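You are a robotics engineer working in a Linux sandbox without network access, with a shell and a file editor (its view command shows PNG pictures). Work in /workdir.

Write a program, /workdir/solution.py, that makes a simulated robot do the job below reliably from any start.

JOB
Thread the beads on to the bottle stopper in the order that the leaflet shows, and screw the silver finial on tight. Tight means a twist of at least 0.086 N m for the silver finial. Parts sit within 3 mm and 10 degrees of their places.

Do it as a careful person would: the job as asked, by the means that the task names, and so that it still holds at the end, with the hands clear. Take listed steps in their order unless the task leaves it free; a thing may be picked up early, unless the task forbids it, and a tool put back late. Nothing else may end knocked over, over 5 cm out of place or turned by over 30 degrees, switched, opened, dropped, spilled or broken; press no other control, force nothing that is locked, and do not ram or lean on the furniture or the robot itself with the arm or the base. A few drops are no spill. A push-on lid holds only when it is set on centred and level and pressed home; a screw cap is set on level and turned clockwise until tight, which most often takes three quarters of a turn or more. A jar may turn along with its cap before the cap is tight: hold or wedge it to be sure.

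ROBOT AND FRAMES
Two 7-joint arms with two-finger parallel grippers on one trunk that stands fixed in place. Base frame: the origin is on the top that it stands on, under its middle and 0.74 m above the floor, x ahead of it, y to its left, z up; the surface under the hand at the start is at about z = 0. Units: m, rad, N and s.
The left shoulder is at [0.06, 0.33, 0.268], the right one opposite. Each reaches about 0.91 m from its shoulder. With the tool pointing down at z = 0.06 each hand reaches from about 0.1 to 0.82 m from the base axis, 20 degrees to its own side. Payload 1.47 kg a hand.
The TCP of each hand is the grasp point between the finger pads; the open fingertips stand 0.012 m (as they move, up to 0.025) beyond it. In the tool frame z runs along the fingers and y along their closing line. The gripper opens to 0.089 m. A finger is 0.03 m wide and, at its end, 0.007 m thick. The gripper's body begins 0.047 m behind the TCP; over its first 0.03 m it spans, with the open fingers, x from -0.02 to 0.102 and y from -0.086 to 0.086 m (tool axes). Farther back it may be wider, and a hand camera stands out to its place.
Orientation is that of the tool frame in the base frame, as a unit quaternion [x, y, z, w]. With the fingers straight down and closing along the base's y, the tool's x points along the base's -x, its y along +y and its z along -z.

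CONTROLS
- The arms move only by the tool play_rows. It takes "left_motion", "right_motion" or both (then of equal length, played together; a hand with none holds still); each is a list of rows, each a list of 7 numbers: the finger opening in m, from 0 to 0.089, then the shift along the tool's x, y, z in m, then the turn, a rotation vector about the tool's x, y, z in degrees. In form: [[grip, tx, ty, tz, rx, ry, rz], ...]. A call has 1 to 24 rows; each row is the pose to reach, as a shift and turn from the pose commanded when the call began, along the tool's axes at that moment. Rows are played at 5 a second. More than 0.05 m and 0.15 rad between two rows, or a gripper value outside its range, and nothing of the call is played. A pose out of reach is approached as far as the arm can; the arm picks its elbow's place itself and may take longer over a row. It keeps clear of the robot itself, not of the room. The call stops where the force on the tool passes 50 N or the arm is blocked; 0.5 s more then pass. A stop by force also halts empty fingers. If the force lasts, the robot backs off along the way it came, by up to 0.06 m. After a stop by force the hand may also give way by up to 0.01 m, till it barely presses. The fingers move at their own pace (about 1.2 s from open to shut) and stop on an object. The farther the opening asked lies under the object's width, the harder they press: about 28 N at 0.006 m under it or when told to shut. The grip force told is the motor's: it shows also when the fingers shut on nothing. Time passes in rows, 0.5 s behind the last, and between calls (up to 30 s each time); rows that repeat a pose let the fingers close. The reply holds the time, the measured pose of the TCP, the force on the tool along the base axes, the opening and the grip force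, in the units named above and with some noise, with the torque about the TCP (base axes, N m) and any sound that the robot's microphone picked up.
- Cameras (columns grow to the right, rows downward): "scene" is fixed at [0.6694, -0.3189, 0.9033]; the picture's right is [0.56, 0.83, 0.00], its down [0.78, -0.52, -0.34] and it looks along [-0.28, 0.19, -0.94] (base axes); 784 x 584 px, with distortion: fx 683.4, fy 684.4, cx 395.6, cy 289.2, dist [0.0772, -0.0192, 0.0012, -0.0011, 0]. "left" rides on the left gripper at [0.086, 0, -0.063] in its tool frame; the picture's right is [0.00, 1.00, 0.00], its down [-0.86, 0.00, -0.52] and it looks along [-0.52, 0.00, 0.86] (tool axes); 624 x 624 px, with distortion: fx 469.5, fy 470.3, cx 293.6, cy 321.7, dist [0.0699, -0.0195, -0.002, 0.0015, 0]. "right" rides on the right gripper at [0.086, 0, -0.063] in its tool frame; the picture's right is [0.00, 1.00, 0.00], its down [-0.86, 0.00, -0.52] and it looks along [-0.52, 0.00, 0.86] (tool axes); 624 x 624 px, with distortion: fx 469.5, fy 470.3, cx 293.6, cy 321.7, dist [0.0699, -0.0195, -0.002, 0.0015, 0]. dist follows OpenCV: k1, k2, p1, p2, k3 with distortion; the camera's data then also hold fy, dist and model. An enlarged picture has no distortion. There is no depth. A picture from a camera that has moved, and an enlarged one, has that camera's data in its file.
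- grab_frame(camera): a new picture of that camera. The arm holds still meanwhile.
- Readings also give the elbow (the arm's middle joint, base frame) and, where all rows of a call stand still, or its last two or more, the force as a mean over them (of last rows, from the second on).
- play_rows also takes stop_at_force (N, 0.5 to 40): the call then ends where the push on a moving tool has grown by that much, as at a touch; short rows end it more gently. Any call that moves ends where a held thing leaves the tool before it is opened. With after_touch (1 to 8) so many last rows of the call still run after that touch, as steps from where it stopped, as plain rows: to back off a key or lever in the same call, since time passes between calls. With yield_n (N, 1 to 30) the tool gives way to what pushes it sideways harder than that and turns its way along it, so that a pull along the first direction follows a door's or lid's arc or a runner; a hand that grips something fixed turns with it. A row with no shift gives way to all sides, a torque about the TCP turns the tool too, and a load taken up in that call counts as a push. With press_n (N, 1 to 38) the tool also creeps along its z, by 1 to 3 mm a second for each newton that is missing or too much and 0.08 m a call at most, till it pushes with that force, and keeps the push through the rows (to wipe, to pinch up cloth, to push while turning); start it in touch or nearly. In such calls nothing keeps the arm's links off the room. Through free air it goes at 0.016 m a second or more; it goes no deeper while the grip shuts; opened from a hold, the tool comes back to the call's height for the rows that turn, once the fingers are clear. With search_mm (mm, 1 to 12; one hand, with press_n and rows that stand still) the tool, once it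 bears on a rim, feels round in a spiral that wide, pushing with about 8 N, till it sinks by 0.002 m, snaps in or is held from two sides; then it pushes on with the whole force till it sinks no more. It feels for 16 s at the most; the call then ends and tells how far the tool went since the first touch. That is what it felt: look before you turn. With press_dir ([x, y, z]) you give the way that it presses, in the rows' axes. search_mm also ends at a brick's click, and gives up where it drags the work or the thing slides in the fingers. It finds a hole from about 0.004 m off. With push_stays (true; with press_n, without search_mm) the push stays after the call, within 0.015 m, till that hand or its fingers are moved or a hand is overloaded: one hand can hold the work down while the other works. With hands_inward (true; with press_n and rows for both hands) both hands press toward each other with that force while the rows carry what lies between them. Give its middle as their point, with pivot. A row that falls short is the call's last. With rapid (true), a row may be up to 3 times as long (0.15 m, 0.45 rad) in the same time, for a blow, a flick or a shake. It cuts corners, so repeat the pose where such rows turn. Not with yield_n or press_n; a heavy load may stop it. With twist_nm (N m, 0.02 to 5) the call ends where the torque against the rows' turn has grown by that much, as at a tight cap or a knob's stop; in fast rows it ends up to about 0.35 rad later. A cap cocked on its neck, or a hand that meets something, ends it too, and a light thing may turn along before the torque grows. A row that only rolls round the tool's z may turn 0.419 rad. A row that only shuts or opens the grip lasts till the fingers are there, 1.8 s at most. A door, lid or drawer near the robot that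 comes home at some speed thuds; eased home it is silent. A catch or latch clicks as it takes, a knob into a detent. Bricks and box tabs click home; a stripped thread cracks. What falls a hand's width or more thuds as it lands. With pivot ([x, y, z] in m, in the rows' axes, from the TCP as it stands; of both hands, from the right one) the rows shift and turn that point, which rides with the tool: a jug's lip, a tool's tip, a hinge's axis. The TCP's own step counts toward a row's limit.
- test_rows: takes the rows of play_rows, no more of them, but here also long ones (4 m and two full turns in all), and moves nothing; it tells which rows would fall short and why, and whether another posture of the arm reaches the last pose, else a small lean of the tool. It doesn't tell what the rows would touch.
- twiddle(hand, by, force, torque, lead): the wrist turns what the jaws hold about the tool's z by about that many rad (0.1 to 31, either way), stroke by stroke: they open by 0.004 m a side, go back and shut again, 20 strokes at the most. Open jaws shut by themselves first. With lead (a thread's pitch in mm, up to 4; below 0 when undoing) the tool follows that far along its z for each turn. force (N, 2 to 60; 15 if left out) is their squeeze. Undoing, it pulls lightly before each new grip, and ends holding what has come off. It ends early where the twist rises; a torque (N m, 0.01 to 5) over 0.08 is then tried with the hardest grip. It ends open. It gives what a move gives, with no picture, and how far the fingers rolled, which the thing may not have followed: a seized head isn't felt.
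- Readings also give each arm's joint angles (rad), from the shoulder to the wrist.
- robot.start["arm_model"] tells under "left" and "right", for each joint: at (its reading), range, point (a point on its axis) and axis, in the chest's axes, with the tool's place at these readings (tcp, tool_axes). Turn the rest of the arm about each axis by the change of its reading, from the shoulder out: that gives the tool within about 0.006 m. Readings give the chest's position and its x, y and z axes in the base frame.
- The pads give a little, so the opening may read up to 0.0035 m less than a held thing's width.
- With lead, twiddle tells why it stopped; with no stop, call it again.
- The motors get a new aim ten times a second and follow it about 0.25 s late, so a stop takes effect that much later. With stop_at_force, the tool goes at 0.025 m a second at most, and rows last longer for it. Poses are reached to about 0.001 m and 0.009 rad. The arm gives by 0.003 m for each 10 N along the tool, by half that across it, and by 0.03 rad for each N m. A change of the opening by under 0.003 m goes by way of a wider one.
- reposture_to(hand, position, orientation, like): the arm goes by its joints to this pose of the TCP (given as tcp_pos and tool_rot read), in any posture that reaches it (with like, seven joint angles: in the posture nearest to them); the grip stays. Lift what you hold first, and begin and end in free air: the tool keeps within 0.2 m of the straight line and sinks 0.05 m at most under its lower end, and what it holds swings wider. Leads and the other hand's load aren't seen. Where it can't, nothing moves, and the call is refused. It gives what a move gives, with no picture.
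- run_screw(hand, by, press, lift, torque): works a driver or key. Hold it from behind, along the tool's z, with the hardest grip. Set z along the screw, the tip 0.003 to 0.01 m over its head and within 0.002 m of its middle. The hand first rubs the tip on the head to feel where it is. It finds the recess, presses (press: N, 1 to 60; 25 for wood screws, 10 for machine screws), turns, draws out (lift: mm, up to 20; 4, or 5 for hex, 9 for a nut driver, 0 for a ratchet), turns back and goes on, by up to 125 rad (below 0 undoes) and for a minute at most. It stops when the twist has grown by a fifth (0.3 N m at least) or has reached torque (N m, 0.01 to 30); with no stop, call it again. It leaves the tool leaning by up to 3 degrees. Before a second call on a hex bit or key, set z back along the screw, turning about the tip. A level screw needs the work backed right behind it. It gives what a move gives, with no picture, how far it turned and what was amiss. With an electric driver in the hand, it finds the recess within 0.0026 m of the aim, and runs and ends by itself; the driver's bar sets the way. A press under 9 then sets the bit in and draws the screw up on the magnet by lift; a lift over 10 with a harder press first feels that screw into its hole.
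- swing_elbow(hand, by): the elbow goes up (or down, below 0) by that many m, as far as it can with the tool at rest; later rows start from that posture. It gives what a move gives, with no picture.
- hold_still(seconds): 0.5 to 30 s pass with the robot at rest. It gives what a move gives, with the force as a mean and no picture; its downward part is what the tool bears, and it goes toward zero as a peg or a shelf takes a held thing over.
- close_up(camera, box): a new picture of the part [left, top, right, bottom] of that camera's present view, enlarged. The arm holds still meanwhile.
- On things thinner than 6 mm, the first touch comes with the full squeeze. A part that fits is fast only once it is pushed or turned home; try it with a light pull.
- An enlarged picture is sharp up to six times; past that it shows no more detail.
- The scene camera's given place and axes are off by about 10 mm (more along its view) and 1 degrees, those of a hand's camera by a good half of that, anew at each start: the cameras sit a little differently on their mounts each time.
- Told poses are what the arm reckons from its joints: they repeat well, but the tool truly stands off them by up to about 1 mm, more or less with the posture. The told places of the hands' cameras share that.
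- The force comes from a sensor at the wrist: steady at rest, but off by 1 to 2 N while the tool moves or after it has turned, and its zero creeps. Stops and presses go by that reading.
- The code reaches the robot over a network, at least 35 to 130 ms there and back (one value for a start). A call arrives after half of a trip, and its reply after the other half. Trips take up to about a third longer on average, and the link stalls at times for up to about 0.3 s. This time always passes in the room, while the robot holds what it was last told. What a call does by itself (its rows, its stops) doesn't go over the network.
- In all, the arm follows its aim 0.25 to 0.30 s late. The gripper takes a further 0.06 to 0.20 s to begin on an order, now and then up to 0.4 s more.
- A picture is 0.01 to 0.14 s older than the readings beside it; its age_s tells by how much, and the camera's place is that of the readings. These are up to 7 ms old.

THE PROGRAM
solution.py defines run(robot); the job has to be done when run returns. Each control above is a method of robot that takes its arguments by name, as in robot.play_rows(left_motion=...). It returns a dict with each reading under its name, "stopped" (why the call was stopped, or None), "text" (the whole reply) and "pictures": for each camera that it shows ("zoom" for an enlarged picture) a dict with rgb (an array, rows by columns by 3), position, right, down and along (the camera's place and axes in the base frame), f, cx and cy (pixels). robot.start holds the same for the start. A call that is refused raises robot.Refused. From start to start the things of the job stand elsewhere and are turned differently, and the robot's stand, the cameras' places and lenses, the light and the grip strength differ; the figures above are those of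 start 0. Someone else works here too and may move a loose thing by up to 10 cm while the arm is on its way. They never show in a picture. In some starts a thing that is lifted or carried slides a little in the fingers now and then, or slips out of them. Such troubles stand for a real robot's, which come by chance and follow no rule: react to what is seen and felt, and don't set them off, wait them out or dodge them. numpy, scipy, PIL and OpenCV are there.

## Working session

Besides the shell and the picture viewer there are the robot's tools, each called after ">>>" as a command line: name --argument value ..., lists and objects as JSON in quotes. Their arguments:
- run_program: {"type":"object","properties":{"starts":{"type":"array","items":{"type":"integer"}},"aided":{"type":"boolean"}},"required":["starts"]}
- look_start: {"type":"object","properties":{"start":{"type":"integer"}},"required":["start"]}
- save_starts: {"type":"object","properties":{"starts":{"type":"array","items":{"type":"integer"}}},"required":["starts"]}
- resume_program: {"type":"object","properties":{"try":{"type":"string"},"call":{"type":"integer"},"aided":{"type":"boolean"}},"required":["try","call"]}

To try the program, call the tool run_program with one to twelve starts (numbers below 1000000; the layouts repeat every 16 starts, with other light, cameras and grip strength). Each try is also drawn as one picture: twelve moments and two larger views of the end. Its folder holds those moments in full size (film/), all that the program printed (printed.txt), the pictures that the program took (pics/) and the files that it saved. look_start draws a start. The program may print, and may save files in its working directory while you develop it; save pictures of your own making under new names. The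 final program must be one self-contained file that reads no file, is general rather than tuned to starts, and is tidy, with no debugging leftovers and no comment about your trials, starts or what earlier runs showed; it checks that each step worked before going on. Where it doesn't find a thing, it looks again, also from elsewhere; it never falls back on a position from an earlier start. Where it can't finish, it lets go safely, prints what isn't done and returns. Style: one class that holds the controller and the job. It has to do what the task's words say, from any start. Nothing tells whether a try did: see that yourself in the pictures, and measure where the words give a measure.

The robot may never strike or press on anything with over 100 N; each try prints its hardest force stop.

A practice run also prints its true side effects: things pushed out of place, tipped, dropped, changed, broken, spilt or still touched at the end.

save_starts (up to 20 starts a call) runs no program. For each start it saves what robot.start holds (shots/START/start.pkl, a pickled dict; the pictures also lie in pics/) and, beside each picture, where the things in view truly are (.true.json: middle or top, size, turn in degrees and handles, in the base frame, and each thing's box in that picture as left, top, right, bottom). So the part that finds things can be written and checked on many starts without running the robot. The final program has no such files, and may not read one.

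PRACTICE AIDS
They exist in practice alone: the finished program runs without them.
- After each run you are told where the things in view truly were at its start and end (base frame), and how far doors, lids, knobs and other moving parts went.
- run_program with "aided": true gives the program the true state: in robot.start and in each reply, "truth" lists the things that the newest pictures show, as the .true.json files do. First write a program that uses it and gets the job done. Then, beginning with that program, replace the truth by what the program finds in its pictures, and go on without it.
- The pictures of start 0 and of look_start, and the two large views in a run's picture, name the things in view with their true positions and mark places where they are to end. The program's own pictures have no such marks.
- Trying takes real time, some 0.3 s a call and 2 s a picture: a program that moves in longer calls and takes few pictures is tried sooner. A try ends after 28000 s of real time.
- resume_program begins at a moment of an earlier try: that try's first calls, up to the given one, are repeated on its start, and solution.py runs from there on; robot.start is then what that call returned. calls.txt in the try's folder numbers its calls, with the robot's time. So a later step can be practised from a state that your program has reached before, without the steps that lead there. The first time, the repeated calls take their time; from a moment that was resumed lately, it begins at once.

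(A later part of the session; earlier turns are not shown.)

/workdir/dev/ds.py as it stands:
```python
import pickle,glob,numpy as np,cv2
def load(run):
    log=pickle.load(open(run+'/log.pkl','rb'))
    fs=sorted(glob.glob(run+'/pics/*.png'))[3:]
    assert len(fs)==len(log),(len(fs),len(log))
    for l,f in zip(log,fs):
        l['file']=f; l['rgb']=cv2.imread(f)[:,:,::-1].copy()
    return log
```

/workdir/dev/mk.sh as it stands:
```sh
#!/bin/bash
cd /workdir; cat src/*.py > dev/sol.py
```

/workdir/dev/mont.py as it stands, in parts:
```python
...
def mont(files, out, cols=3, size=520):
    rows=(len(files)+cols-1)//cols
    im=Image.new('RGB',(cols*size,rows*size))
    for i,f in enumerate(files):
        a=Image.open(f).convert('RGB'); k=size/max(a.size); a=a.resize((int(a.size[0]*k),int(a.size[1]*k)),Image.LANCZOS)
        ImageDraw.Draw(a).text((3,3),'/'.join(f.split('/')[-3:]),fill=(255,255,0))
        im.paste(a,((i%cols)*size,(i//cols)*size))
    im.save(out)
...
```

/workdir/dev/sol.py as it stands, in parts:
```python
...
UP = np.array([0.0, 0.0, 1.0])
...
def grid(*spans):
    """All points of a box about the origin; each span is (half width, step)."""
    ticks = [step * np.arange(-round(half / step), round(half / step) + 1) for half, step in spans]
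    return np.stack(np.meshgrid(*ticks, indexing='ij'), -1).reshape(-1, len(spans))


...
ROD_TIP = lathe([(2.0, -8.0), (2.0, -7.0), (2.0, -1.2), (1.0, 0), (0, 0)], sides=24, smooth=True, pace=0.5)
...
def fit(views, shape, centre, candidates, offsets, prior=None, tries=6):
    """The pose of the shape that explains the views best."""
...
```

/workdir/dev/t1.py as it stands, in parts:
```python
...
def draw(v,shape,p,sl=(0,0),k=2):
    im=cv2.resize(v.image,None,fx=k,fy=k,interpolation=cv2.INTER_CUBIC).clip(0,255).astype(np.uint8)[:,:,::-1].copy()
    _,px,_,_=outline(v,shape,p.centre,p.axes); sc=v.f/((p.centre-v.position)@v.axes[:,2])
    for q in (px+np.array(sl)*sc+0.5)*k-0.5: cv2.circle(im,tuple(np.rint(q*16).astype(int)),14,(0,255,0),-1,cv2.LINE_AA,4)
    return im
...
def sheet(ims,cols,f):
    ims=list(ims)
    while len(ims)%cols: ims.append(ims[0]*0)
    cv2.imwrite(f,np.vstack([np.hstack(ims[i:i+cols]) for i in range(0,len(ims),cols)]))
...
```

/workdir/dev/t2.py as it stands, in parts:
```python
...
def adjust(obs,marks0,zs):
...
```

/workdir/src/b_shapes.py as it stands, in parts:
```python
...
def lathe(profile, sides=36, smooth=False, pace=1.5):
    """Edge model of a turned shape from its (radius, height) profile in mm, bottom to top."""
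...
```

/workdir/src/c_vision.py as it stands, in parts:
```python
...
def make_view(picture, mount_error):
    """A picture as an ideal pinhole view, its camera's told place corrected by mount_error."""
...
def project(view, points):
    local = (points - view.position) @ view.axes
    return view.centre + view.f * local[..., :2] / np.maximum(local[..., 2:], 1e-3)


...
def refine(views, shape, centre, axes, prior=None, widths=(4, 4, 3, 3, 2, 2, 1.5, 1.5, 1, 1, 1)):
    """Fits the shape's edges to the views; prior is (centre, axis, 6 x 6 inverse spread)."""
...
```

View /workdir/pics/m1.png

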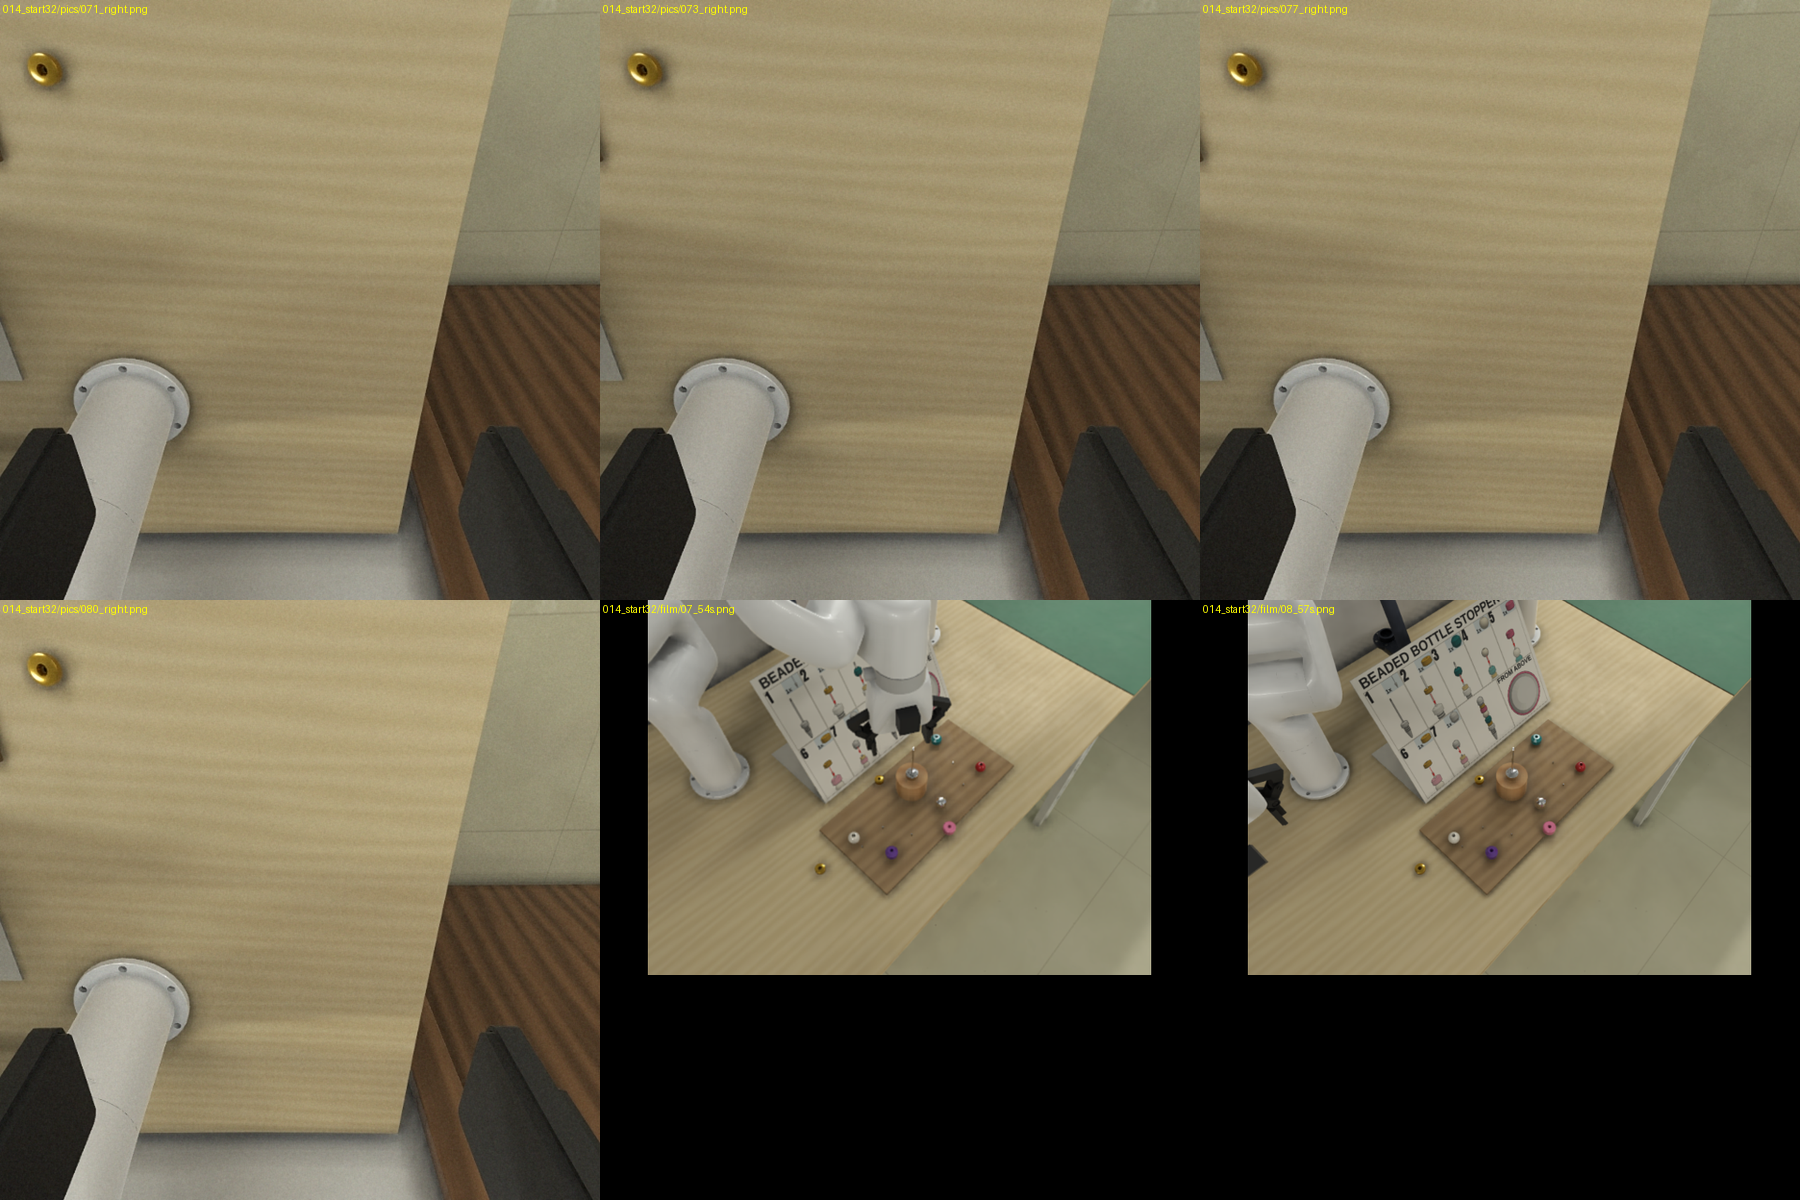

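```bash
cd /workdir && python -c "
import pickle,numpy as np
L=pickle.load(open('runs/014_start32/log.pkl','rb'))
for l in L:
    if l['tag'] in('stand','rod'): continue
    print(l['cam'],l['tag'],l['read']['clock'],l['T']['stopper']['centre'],l['T']['stopper']['yaw'],l['read']['left_elbow'],l['read']['right_elbow'])
"; python -c "
import pickle,numpy as np
for s in range(0,32,1):
    d=pickle.load(open('/workdir/shots/%d/start.pkl'%s,'rb'))
    print(s,np.round(d['left_tcp_pos'],2),np.round(d['left_joint angles'],1),np.round(d['right_tcp_pos'],2),np.round(d['right_joint angles'],1))
" | awk 'NR<=16'
```

```text
left near 4.3 [0.192, -0.007, 0.133] 90.0 [0.0581, 0.332, 0.5659] [-0.029, -0.2711, 0.546]
left far 8.9 [0.192, -0.007, 0.133] 90.0 [-0.0009, 0.3581, 0.5581] [-0.029, -0.2711, 0.546]
left leaf 10.8 [0.192, -0.007, 0.133] 90.0 [0.1699, 0.2791, 0.5401] [-0.029, -0.2711, 0.546]
right near 32.2 [0.192, -0.007, 0.133] 90.0 [-0.0292, 0.2709, 0.546] [0.058, -0.327, 0.566]
right far 36.8 [0.192, -0.007, 0.133] 90.0 [-0.0292, 0.2709, 0.546] [-0.0011, -0.359, 0.558]
right leaf 38.7 [0.192, -0.007, 0.133] 90.0 [-0.0292, 0.2709, 0.546] [0.17, -0.279, 0.5401]
scene scene 56.9 [0.192, -0.007, 0.133] 90.0 [-0.0292, 0.2709, 0.546] [-0.0291, -0.2711, 0.5461]
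right hand 63.0 [0.192, -0.007, 0.133] 90.0 [0.0621, 0.328, 0.566] [-0.0291, -0.2711, 0.5461]
right hand 66.0 [0.192, -0.007, 0.133] 90.0 [0.0621, 0.328, 0.566] [-0.0291, -0.2711, 0.5461]
right hand 71.8 [0.192, -0.007, 0.133] 90.0 [0.0612, 0.327, 0.566] [-0.0291, -0.2711, 0.5461]
right hand 74.7 [0.192, -0.007, 0.133] 90.0 [0.0612, 0.327, 0.566] [-0.0291, -0.2711, 0.5461]
0 [0.39 0.   0.38] [ 0.7 -0.   0.   1.6  0.   1.5 -2.4] [ 0.25 -0.3   0.32] [ 1.  -1.2 -0.4  2.5 -0.4  1.8 -2.4]
1 [0.36 0.29 0.33] [ 1.1 -0.8 -0.6  2.2 -0.4  1.6 -2.5] [ 0.38 -0.1   0.37] [ 0.9 -0.3 -0.2  1.9 -0.1  1.5 -2.4]
2 [0.37 0.13 0.36] [ 0.9 -0.4 -0.3  2.  -0.1  1.5 -2.5] [ 0.35 -0.17  0.38] [ 1.1 -0.5 -0.4  2.  -0.2  1.6 -2.4]
3 [0.35 0.18 0.33] [ 1.  -0.6 -0.4  2.2 -0.2  1.5 -2.4] [ 0.41 -0.21  0.31] [ 1.4 -0.6 -0.8  2.1 -0.4  1.4 -2.4]
4 [0.38 0.08 0.3 ] [ 0.8 -0.2 -0.1  2.1 -0.   1.3 -2.4] [ 0.34 -0.19  0.37] [ 1.1 -0.6 -0.4  2.1 -0.2  1.6 -2.4]
5 [0.38 0.11 0.31] [ 0.9 -0.3 -0.2  2.1 -0.1  1.3 -2.5] [ 0.36 -0.14  0.36] [ 1.  -0.4 -0.4  2.1 -0.2  1.5 -2.4]
6 [0.39 0.24 0.34] [ 0.6 -0.5 -0.3  2.1 -0.1  1.5 -2.8] [ 0.37 -0.13  0.35] [ 1.  -0.4 -0.4  2.  -0.1  1.5 -2.4]
7 [0.39 0.07 0.37] [ 0.7 -0.2 -0.   1.8 -0.   1.5 -2.5] [ 0.43 -0.33  0.36] [-1.  -0.5  0.8  2.   0.4  1.6  2.8]
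8 [0.38 0.08 0.38] [ 0.8 -0.2 -0.1  1.9 -0.   1.5 -2.5] [ 0.34 -0.19  0.37] [ 1.1 -0.6 -0.4  2.1 -0.2  1.6 -2.4]
9 [0.39 0.25 0.3 ] [ 1.4 -0.8 -0.8  2.2 -0.5  1.5 -2.3] [ 0.38 -0.09  0.36] [ 0.8 -0.3 -0.1  2.  -0.   1.5 -2.5]
10 [0.35 0.17 0.39] [ 1.2 -0.5 -0.5  2.  -0.2  1.6 -2.4] [ 0.34 -0.19  0.38] [ 1.1 -0.6 -0.4  2.1 -0.2  1.6 -2.4]
11 [0.38 0.11 0.35] [ 0.9 -0.3 -0.2  2.  -0.1  1.4 -2.5] [ 0.34 -0.19  0.36] [ 1.1 -0.6 -0.4  2.2 -0.2  1.6 -2.4]
12 [0.35 0.18 0.38] [ 1.2 -0.6 -0.5  2.1 -0.3  1.6 -2.4] [ 0.38 -0.07  0.31] [ 0.7 -0.2 -0.   2.  -0.   1.3 -2.5]
13 [0.36 0.29 0.33] [ 0.6 -0.7 -0.4  2.3 -0.2  1.5 -2.8] [ 0.46 -0.02  0.32] [ 0.5  0.1  0.2  1.6 -0.   1.4 -2.5]
14 [0.38 0.11 0.34] [ 0.9 -0.3 -0.2  2.  -0.1  1.4 -2.5] [ 0.31 -0.23  0.4 ] [ 1.1 -0.8 -0.4  2.1 -0.3  1.7 -2.4]
15 [0.34 0.2  0.38] [ 1.1 -0.6 -0.4  2.1 -0.3  1.6 -2.4] [ 0.37 -0.13  0.34] [ 1.  -0.4 -0.4  2.1 -0.2  1.4 -2.4]
```

View /workdir/runs/014_start32/film.png

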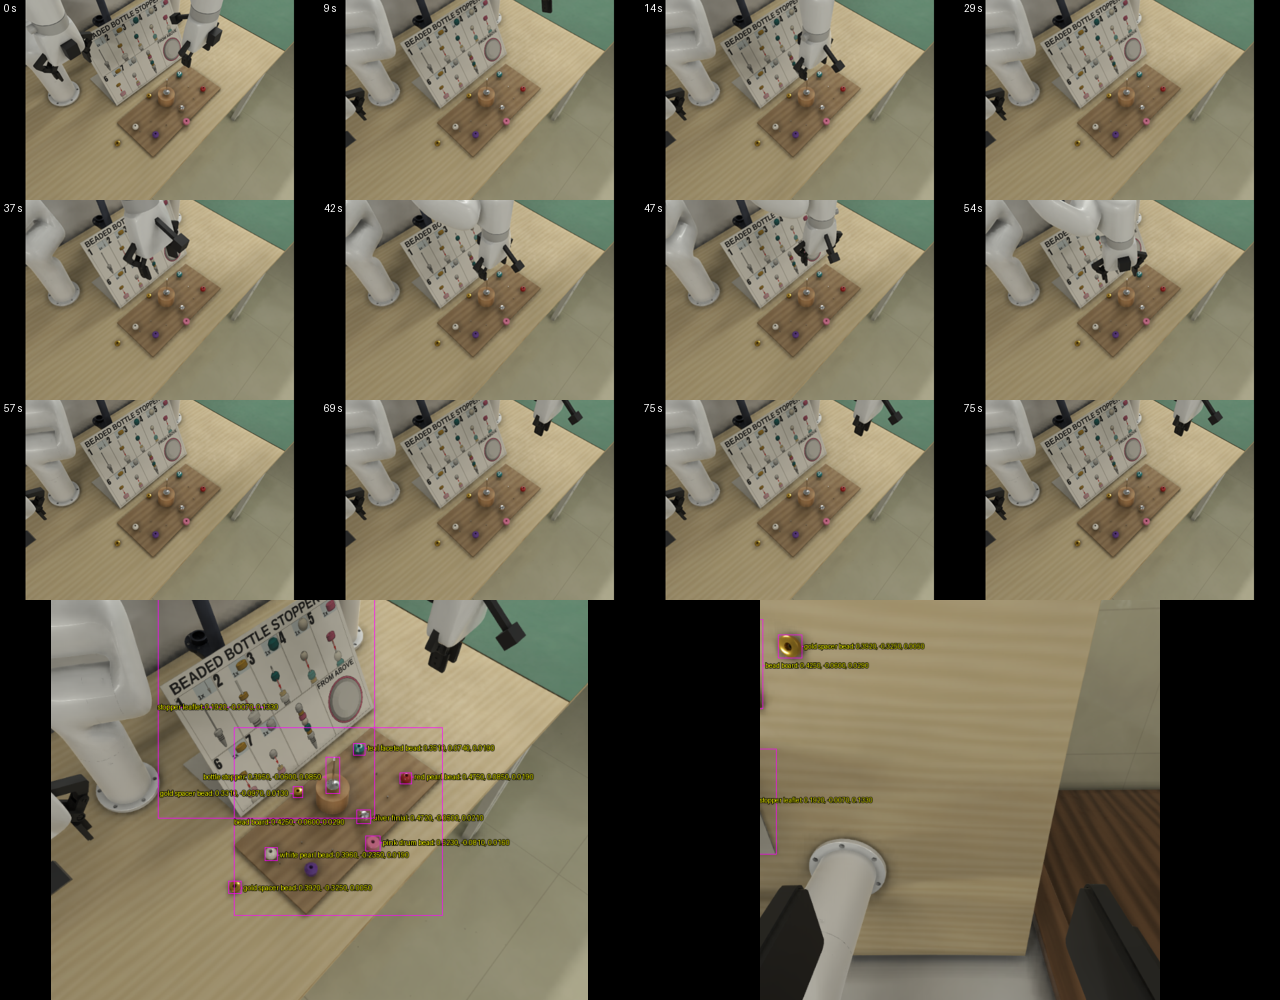

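```bash
cd /workdir && cat > dev/t5.py <<'EOF'
import pickle,numpy as np,glob,json
for run in sorted(glob.glob('runs/01[345]_*')):
    L=pickle.load(open(run+'/log.pkl','rb')); s=int(run.split('start')[1])%16
    t0=[t for f in glob.glob('shots/%d/pics/*.true.json'%s) for t in json.load(open(f))['things'] if 'leaflet' in t['name']][0]
    seq=[(t0['centre'][:2],t0['yaw'])]
    for l in L:
        if 'stopper' in l['T']:
            v=(l['T']['stopper']['centre'][:2],l['T']['stopper']['yaw'])
            if v!=seq[-1]: seq.append(v); seq.insert(-1,l['cam']+l['tag'])
    print(run,s,seq)
EOF
python dev/t5.py
```

```text
runs/013_start100 4 [([0.164, -0.03], 91.0), 'rightwide', ([0.185, -0.038], 97.0), 'leftwide', ([0.186, -0.038], 97.0)]
runs/013_start103 7 [([0.185, 0.043], 95.0), 'rightwide', ([0.207, 0.054], 89.0)]
runs/013_start111 15 [([0.195, -0.02], 87.0), 'rightwide', ([0.206, -0.024], 90.0)]
runs/013_start97 1 [([0.198, -0.032], 90.0), 'rightwide', ([0.204, -0.035], 92.0), 'leftwide', ([0.205, -0.035], 92.0)]
runs/014_start32 0 [([0.181, -0.005], 87.0), 'leftnear', ([0.192, -0.007], 90.0)]
runs/014_start33 1 [([0.198, -0.032], 90.0), 'leftnear', ([0.204, -0.035], 92.0)]
runs/014_start34 2 [([0.184, 0.02], 90.0), 'rightnear', ([0.195, 0.025], 87.0)]
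runs/014_start35 3 [([0.171, 0.045], 88.0), 'rightnear', ([0.189, 0.051], 83.0)]
runs/014_start36 4 [([0.164, -0.03], 91.0), 'leftnear', ([0.185, -0.038], 97.0)]
runs/014_start37 5 [([0.181, -0.007], 85.0), 'leftnear', ([0.198, -0.012], 90.0)]
runs/014_start38 6 [([0.193, -0.013], 95.0)]
runs/014_start39 7 [([0.185, 0.043], 95.0), 'rightnear', ([0.207, 0.054], 88.0)]
```

>>> run_program --starts '[40,41,42,43,44,45,46,47]' --aided true

```text
start 40: the program ran to its end; ended at 58 s after 58 calls; force stops 0; side effects: none; picture: runs/015_start40/film.png
truly, at the start (base frame, m): gold spacer bead middle [0.426, -0.196, 0.013], turned 42.0 degrees; teal faceted bead middle [0.355, 0.136, 0.019], turned -73.0 degrees; white pearl bead middle [0.422, 0.065, 0.019], turned -28.0 degrees; pink drum bead middle [0.55, -0.102, 0.008], turned 113.0 degrees; gold spacer bead middle [0.406, -0.068, 0.013], turned -76.0 degrees; silver finial middle [0.328, -0.109, 0.021], turned -138.0 degrees; bottle stopper middle [0.395, -0.01, 0.085], turned 90.0 degrees; red pearl bead middle [0.475, 0.135, 0.019], turned 90.0 degrees; stopper leaflet middle [0.169, 0.022, 0.133], turned 90.0 degrees; bead board middle [0.425, -0.01, 0.029], turned 90.0 degrees; purple faceted bead middle [0.475, -0.155, 0.019], turned 90.0 degrees
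truly, at the end (base frame, m): gold spacer bead middle [0.426, -0.196, 0.013], turned 42.0 degrees; teal faceted bead middle [0.355, 0.136, 0.019], turned -73.0 degrees; white pearl bead middle [0.422, 0.065, 0.019], turned -28.0 degrees; pink drum bead middle [0.55, -0.102, 0.008], turned 113.0 degrees; gold spacer bead middle [0.406, -0.068, 0.013], turned -76.0 degrees; silver finial middle [0.328, -0.109, 0.021], turned -138.0 degrees

start 41: the program ran to its end; ended at 55 s after 58 calls; force stops 0; side effects: none; picture: runs/015_start41/film.png
truly, at the start (base frame, m): gold spacer bead middle [0.431, 0.161, 0.013], turned -56.0 degrees; teal faceted bead middle [0.439, 0.306, 0.011], turned -15.0 degrees; white pearl bead middle [0.365, 0.087, 0.019], turned 80.0 degrees; pink drum bead middle [0.519, 0.189, 0.016], turned -84.0 degrees; gold spacer bead middle [0.381, -0.122, 0.013], turned 164.0 degrees; silver finial middle [0.557, 0.112, 0.013], turned 170.0 degrees; bottle stopper middle [0.395, 0.04, 0.085], turned 90.0 degrees; red pearl bead middle [0.475, 0.185, 0.019], turned 90.0 degrees; purple faceted bead middle [0.475, -0.105, 0.019], turned 90.0 degrees; stopper leaflet middle [0.187, 0.038, 0.133], turned 93.0 degrees; bead board middle [0.425, 0.04, 0.029], turned 90.0 degrees
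truly, at the end (base frame, m): gold spacer bead middle [0.431, 0.161, 0.013], turned -56.0 degrees; teal faceted bead middle [0.439, 0.306, 0.011], turned -15.0 degrees; white pearl bead middle [0.365, 0.087, 0.019], turned 80.0 degrees; pink drum bead middle [0.519, 0.189, 0.016], turned -84.0 degrees; gold spacer bead middle [0.381, -0.122, 0.013], turned 164.0 degrees; silver finial middle [0.557, 0.112, 0.013], turned 170.0 degrees

start 42: the program ran to its end; ended at 53 s after 58 calls; force stops 0; side effects: none; picture: runs/015_start42/film.png
truly, at the start (base frame, m): gold spacer bead middle [0.358, 0.1, 0.013], turned -20.0 degrees; teal faceted bead middle [0.469, -0.041, 0.019], turned 35.0 degrees; white pearl bead middle [0.519, 0.016, 0.019], turned -20.0 degrees; pink drum bead middle [0.56, -0.078, 0.008], turned -164.0 degrees; gold spacer bead middle [0.576, -0.126, 0.005], turned 111.0 degrees; silver finial middle [0.563, 0.1, 0.013], turned 109.0 degrees; purple faceted bead middle [0.475, -0.155, 0.019], turned 90.0 degrees; bottle stopper middle [0.395, -0.01, 0.085], turned 90.0 degrees; stopper leaflet middle [0.187, 0.0, 0.133], turned 91.0 degrees; red pearl bead middle [0.475, 0.135, 0.019], turned 90.0 degrees; bead board middle [0.425, -0.01, 0.029], turned 90.0 degrees
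truly, at the end (base frame, m): gold spacer bead middle [0.358, 0.1, 0.013], turned -20.0 degrees; teal faceted bead middle [0.469, -0.041, 0.019], turned 35.0 degrees; white pearl bead middle [0.519, 0.016, 0.019], turned -20.0 degrees; pink drum bead middle [0.56, -0.078, 0.008], turned -164.0 degrees; gold spacer bead middle [0.576, -0.126, 0.005], turned 111.0 degrees; silver finial middle [0.563, 0.1, 0.013], turned 109.0 degrees

start 43: the program ran to its end; ended at 52 s after 58 calls; force stops 0; side effects: none; picture: runs/015_start43/film.png
truly, at the start (base frame, m): gold spacer bead middle [0.353, 0.036, 0.013], turned -41.0 degrees; teal faceted bead middle [0.364, -0.065, 0.019], turned 103.0 degrees; white pearl bead middle [0.421, -0.271, 0.011], turned -56.0 degrees; pink drum bead middle [0.389, -0.13, 0.016], turned -87.0 degrees; gold spacer bead middle [0.398, 0.057, 0.013], turned 107.0 degrees; silver finial middle [0.56, 0.062, 0.013], turned -117.0 degrees; bottle stopper middle [0.395, -0.01, 0.085], turned 90.0 degrees; purple faceted bead middle [0.475, -0.155, 0.019], turned 90.0 degrees; stopper leaflet middle [0.179, 0.036, 0.133], turned 89.0 degrees; red pearl bead middle [0.475, 0.135, 0.019], turned 90.0 degrees; bead board middle [0.425, -0.01, 0.029], turned 90.0 degrees
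truly, at the end (base frame, m): gold spacer bead middle [0.353, 0.036, 0.013], turned -41.0 degrees; teal faceted bead middle [0.364, -0.065, 0.019], turned 103.0 degrees; white pearl bead middle [0.421, -0.271, 0.011], turned -56.0 degrees; pink drum bead middle [0.389, -0.13, 0.016], turned -87.0 degrees; gold spacer bead middle [0.398, 0.057, 0.013], turned 107.0 degrees; silver finial middle [0.56, 0.062, 0.013], turned -117.0 degrees

start 44: the program ran to its end; ended at 54 s after 58 calls; force stops 0; side effects: none; picture: runs/015_start44/film.png
truly, at the start (base frame, m): gold spacer bead middle [0.476, 0.198, 0.013], turned -92.0 degrees; teal faceted bead middle [0.576, -0.072, 0.011], turned 83.0 degrees; white pearl bead middle [0.566, 0.072, 0.011], turned 143.0 degrees; pink drum bead middle [0.493, -0.056, 0.016], turned 10.0 degrees; gold spacer bead middle [0.509, 0.089, 0.013], turned -159.0 degrees; silver finial middle [0.415, 0.234, 0.013], turned 125.0 degrees; bottle stopper middle [0.395, -0.01, 0.085], turned 90.0 degrees; stopper leaflet middle [0.194, -0.042, 0.133], turned 95.0 degrees; bead board middle [0.425, -0.01, 0.029], turned 90.0 degrees; purple faceted bead middle [0.475, -0.155, 0.019], turned 90.0 degrees; red pearl bead middle [0.475, 0.135, 0.019], turned 90.0 degrees
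truly, at the end (base frame, m): gold spacer bead middle [0.476, 0.198, 0.013], turned -92.0 degrees; teal faceted bead middle [0.576, -0.072, 0.011], turned 83.0 degrees; white pearl bead middle [0.566, 0.072, 0.011], turned 143.0 degrees; pink drum bead middle [0.493, -0.056, 0.016], turned 10.0 degrees; gold spacer bead middle [0.509, 0.089, 0.013], turned -159.0 degrees; silver finial middle [0.415, 0.234, 0.013], turned 125.0 degrees

start 45: the program ran to its end; ended at 55 s after 58 calls; force stops 0; side effects: none; picture: runs/015_start45/film.png
truly, at the start (base frame, m): gold spacer bead middle [0.364, -0.002, 0.013], turned -35.0 degrees; teal faceted bead middle [0.566, 0.079, 0.011], turned -53.0 degrees; white pearl bead middle [0.58, 0.22, 0.011], turned -91.0 degrees; pink drum bead middle [0.572, 0.161, 0.008], turned -112.0 degrees; gold spacer bead middle [0.399, 0.288, 0.013], turned -90.0 degrees; silver finial middle [0.45, 0.298, 0.021], turned -11.0 degrees; bottle stopper middle [0.395, 0.09, 0.085], turned 90.0 degrees; purple faceted bead middle [0.475, -0.055, 0.019], turned 90.0 degrees; bead board middle [0.425, 0.09, 0.029], turned 90.0 degrees; stopper leaflet middle [0.19, 0.0, 0.133], turned 91.0 degrees; red pearl bead middle [0.475, 0.235, 0.019], turned 90.0 degrees
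truly, at the end (base frame, m): gold spacer bead middle [0.364, -0.002, 0.013], turned -35.0 degrees; teal faceted bead middle [0.566, 0.079, 0.011], turned -53.0 degrees; white pearl bead middle [0.58, 0.22, 0.011], turned -91.0 degrees; pink drum bead middle [0.572, 0.161, 0.008], turned -112.0 degrees; gold spacer bead middle [0.399, 0.288, 0.013], turned -90.0 degrees; silver finial middle [0.45, 0.298, 0.021], turned -11.0 degrees; red pearl bead middle [0.475, 0.235, 0.019], turned 90.0 degrees

start 46: the program ran to its end; ended at 56 s after 58 calls; force stops 0; side effects: none; picture: runs/015_start46/film.png
truly, at the start (base frame, m): gold spacer bead middle [0.388, -0.055, 0.013], turned 90.0 degrees; teal faceted bead middle [0.367, 0.09, 0.019], turned 128.0 degrees; white pearl bead middle [0.396, -0.27, 0.011], turned 104.0 degrees; pink drum bead middle [0.535, -0.179, 0.012], turned 91.0 degrees; gold spacer bead middle [0.363, 0.039, 0.013], turned -51.0 degrees; silver finial middle [0.564, 0.104, 0.013], turned -177.0 degrees; bottle stopper middle [0.395, -0.01, 0.085], turned 90.0 degrees; bead board middle [0.425, -0.01, 0.029], turned 90.0 degrees; stopper leaflet middle [0.179, 0.011, 0.133], turned 85.0 degrees; red pearl bead middle [0.475, 0.135, 0.019], turned 90.0 degrees; purple faceted bead middle [0.475, -0.155, 0.019], turned 90.0 degrees
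truly, at the end (base frame, m): gold spacer bead middle [0.388, -0.055, 0.013], turned 90.0 degrees; teal faceted bead middle [0.367, 0.09, 0.019], turned 128.0 degrees; white pearl bead middle [0.396, -0.27, 0.011], turned 104.0 degrees; pink drum bead middle [0.535, -0.179, 0.012], turned 91.0 degrees; gold spacer bead middle [0.363, 0.039, 0.013], turned -51.0 degrees; silver finial middle [0.564, 0.104, 0.013], turned -177.0 degrees

start 47: the program ran to its end; ended at 56 s after 58 calls; force stops 0; side effects: none; picture: runs/015_start47/film.png
truly, at the start (base frame, m): gold spacer bead middle [0.491, 0.176, 0.013], turned 16.0 degrees; teal faceted bead middle [0.504, 0.122, 0.019], turned 14.0 degrees; white pearl bead middle [0.41, 0.032, 0.019], turned -9.0 degrees; pink drum bead middle [0.351, -0.013, 0.016], turned 164.0 degrees; gold spacer bead middle [0.532, -0.08, 0.009], turned 120.0 degrees; silver finial middle [0.37, 0.241, 0.021], turned -38.0 degrees; stopper leaflet middle [0.195, -0.02, 0.133], turned 87.0 degrees; purple faceted bead middle [0.475, -0.055, 0.019], turned 90.0 degrees; bottle stopper middle [0.395, 0.09, 0.085], turned 90.0 degrees; bead board middle [0.425, 0.09, 0.029], turned 90.0 degrees; red pearl bead middle [0.475, 0.235, 0.019], turned 90.0 degrees
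truly, at the end (base frame, m): gold spacer bead middle [0.491, 0.176, 0.013], turned 16.0 degrees; teal faceted bead middle [0.504, 0.122, 0.019], turned 14.0 degrees; white pearl bead middle [0.41, 0.032, 0.019], turned -9.0 degrees; pink drum bead middle [0.351, -0.013, 0.016], turned 164.0 degrees; gold spacer bead middle [0.532, -0.08, 0.009], turned 120.0 degrees; silver finial middle [0.37, 0.241, 0.021], turned -38.0 degrees; red pearl bead middle [0.475, 0.235, 0.019], turned 90.0 degrees
```

```bash
cd /workdir && python dev/t5.py | grep 015_; python -c "
import sys; sys.path.insert(0,'dev')
from ds import *; from mont import mont
L=load('runs/014_start36'); L2=load('runs/015_start43')
mont([l['file'] for l in L+L2 if l['tag'] in('near','far','leaf')],'pics/m1.png',6,320)
import glob
f=sorted(glob.glob('runs/014_start36/film/*'))
a=[cv2.imread(x) for x in (f[0],f[1],f[4],f[6])]; print(a[0].shape)
a=np.hstack([cv2.resize(x[:300,:400],(480,360),interpolation=cv2.INTER_CUBIC) for x in a])
cv2.imwrite('pics/m1.png',np.vstack([cv2.imread('pics/m1.png'),a]))
d=pickle.load(open('shots/0/start.pkl','rb')); 
for h in('left','right'):
  m=d['arm_model'][h]; print(h,np.round(m['range'],2).tolist(),np.round(m['axis'],2)[:2].tolist(),m['at'][:2])
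"
```

```text
runs/015_start40 8 [([0.169, 0.022], 90.0), 'rightnear', ([0.19, 0.03], 84.0)]
runs/015_start41 9 [([0.187, 0.038], 93.0), 'rightnear', ([0.206, 0.047], 88.0)]
runs/015_start42 10 [([0.187, 0.0], 91.0)]
runs/015_start43 11 [([0.179, 0.036], 89.0), 'rightnear', ([0.194, 0.042], 85.0)]
runs/015_start44 12 [([0.194, -0.042], 95.0)]
runs/015_start45 13 [([0.19, 0.0], 91.0)]
runs/015_start46 14 [([0.179, 0.011], 85.0), 'rightnear', ([0.18, 0.011], 84.0)]
runs/015_start47 15 [([0.195, -0.02], 87.0), 'leftnear', ([0.206, -0.025], 90.0)]
(400, 640, 3)
left [[-3.05, 3.05], [-2.02, 2.06], [-3.05, 3.05], [-0.05, 3.16], [-3.05, 3.05], [-1.66, 3.11], [-3.05, 3.05]] [[0.0, 0.0, -1.0], [0.67, 0.74, 0.0]] [0.73827, -0.02409]
right [[-3.05, 3.05], [-2.02, 2.06], [-3.05, 3.05], [-0.05, 3.16], [-3.05, 3.05], [-1.66, 3.11], [-3.05, 3.05]] [[0.0, 0.0, 1.0], [-0.83, 0.56, 0.0]] [0.97861, -1.17932]
```

View /workdir/pics/m1.png

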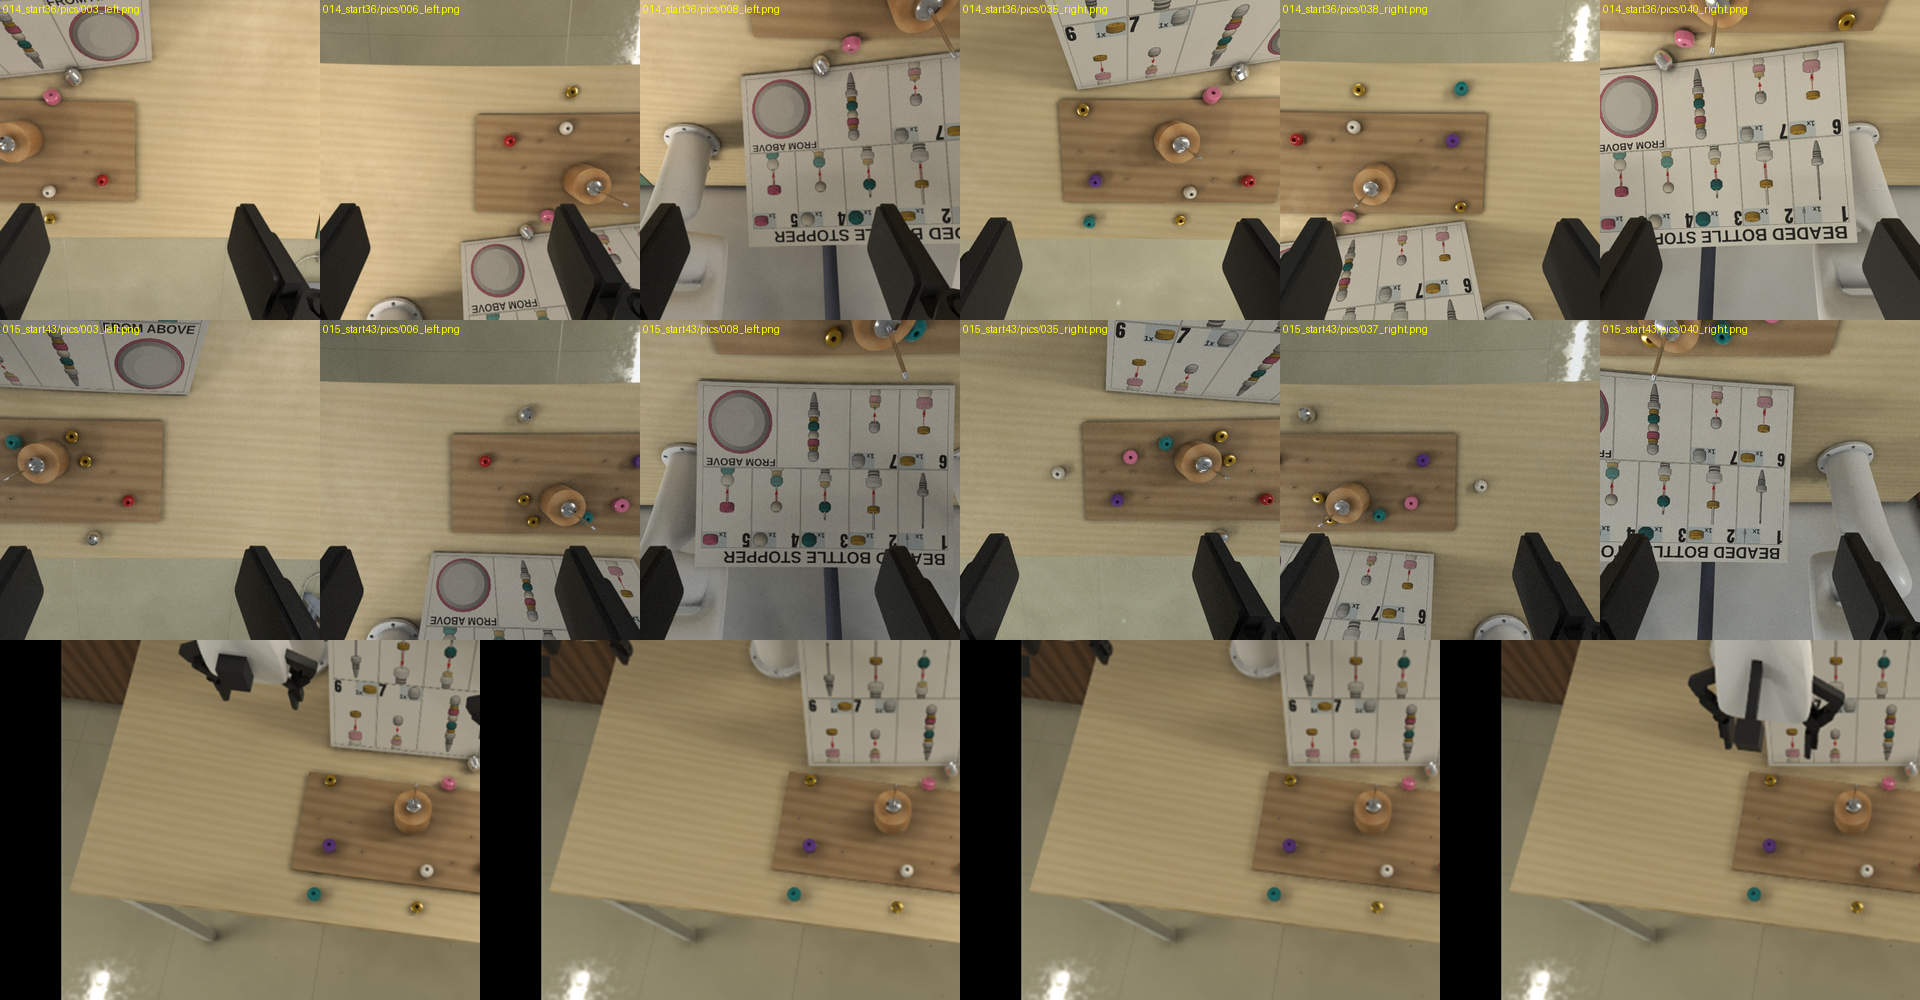

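```bash
cd /workdir && dev/mk.sh && cat > dev/t6.py <<'EOF'
from t2 import *
import glob
RUNS=sorted(glob.glob('runs/01[45]_*'))
if __name__=='__main__':
  cal={};items=[]
  mk=lambda a:lathe([(a[0],8),(a[0],a[1]),(a[2],a[1]),(a[2],a[3]),(2,72),(2,150)],sides=48,pace=2)
  a=np.array([36,58,13.35,70.])
  for run in RUNS:
    L=load(run)
    for h in('right','left'):
      obs=[]
      for l in L:
        if l['tag']!='rod' or l['cam']!=h: continue
        v=make_view(l,np.zeros(6)); c=np.array(l['T']['bottle']['centre']); c[2]=0.158
        p=fit([v],ROD_TIP,c,[np.eye(3)],grid((0.022,0.0002),(0.022,0.0002),(0,1)),prior=(c,UP,np.diag([10,10,1e4,300,300,0])))
        obs.append((v,0,project(v,p.centre)))
      x,r=adjust(obs,[c],[0.158]); cal[run,h]=x[:6]
      print(run[-2:],h,'t',x[:3]*1000,'r',np.degrees(x[3:6]),'tip',(x[6:]-c)*1000,'res',np.linalg.norm(r,axis=1))
      if len(items)<6: items.append(([make_view(l,x[:6]) for l in L if l['tag']=='stand' and l['cam']==h],x[6:]-[0,0,0.158]))
  pickle.dump(cal,open('dev/cal2.pkl','wb'))
  pr=np.diag([10,10,1e5,3000,3000,0])
  def sc(a): sh=mk(a); return np.mean([refine(vs,sh,c,np.eye(3),(c,UP,pr),widths=(2,1,1)).score for vs,c in items])
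  best=sc(a)
  for st in (0.8,0.4,0.2,0.1):
      for i in range(len(a)):
          for sg in (1,-1):
              while True:
                  b=a.copy(); b[i]+=sg*st; v=sc(b)
                  if v>best+1e-4: a=b; best=v
                  else: break
  print(a,best)
  vs,c=items[0]; p=refine(vs,mk(a),c,np.eye(3),(c,UP,pr))
  sheet([draw(v,mk(a),p,sl) for v,sl in zip(vs,p.slack)][:6],3,'pics/m1.png')
EOF
python dev/t6.py | awk 'NR%3==0 || NR>32'
```

```text
33 right t [ -1.61  -0.14 -15.66] r [ 0.11 -0.14 -0.12] tip [ 1.16 -0.84 -0.02] res [0.12 0.2  0.19 0.3  0.13 0.23 0.15]
34 left t [ 3.07 -3.94 10.02] r [ 0.01 -0.19 -0.48] tip [-0.15 -0.87  0.01] res [0.03 0.24 0.29 0.79 0.68 5.88 0.26]
36 right t [-4.83  2.04  4.81] r [ 0.15 -0.1   0.08] tip [1.32 0.01 0.09] res [0.08 0.02 0.04 0.09 0.16 0.13 0.07]
37 left t [3.35 1.01 5.26] r [-0.01  0.05 -0.15] tip [-0.12  0.24  0.04] res [0.05 0.22 0.05 0.18 0.07 0.05 0.05]
39 right t [-6.68  0.03  4.58] r [-0.16 -0.2  -0.15] tip [-0.74 -0.77  0.14] res [0.05 0.05 0.02 0.17 0.23 0.1  0.08]
40 left t [ 4.37 -2.7  -8.5 ] r [0.17 0.02 0.92] tip [-0.07  0.26 -0.  ] res [0.07 0.18 0.21 0.26 0.08 0.13 0.05]
42 right t [2.05 1.8  4.56] r [-0.07  0.17  0.56] tip [0.73 0.01 0.13] res [0.06 0.07 0.12 0.16 0.22 0.26 0.07]
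43 left t [ 4.35 -2.68 -0.24] r [-0.33  0.4  -0.11] tip [ 1.08 -0.15  0.01] res [0.17 0.11 0.08 0.13 0.13 0.03 0.09]
45 right t [ 1.54  1.84 -9.22] r [0.23 0.48 0.02] tip [-0.6  -1.36  0.03] res [0.24 0.2  0.11 0.3  0.29 0.07 0.14]
46 left t [-0.4   4.61 -1.53] r [-0.23 -0.22 -0.36] tip [-0.27  0.59 -0.02] res [0.09 0.08 0.19 0.07 0.07 0.13 0.21]
[34.1  58.   13.35 68.9 ] 0.6620525412279248
```

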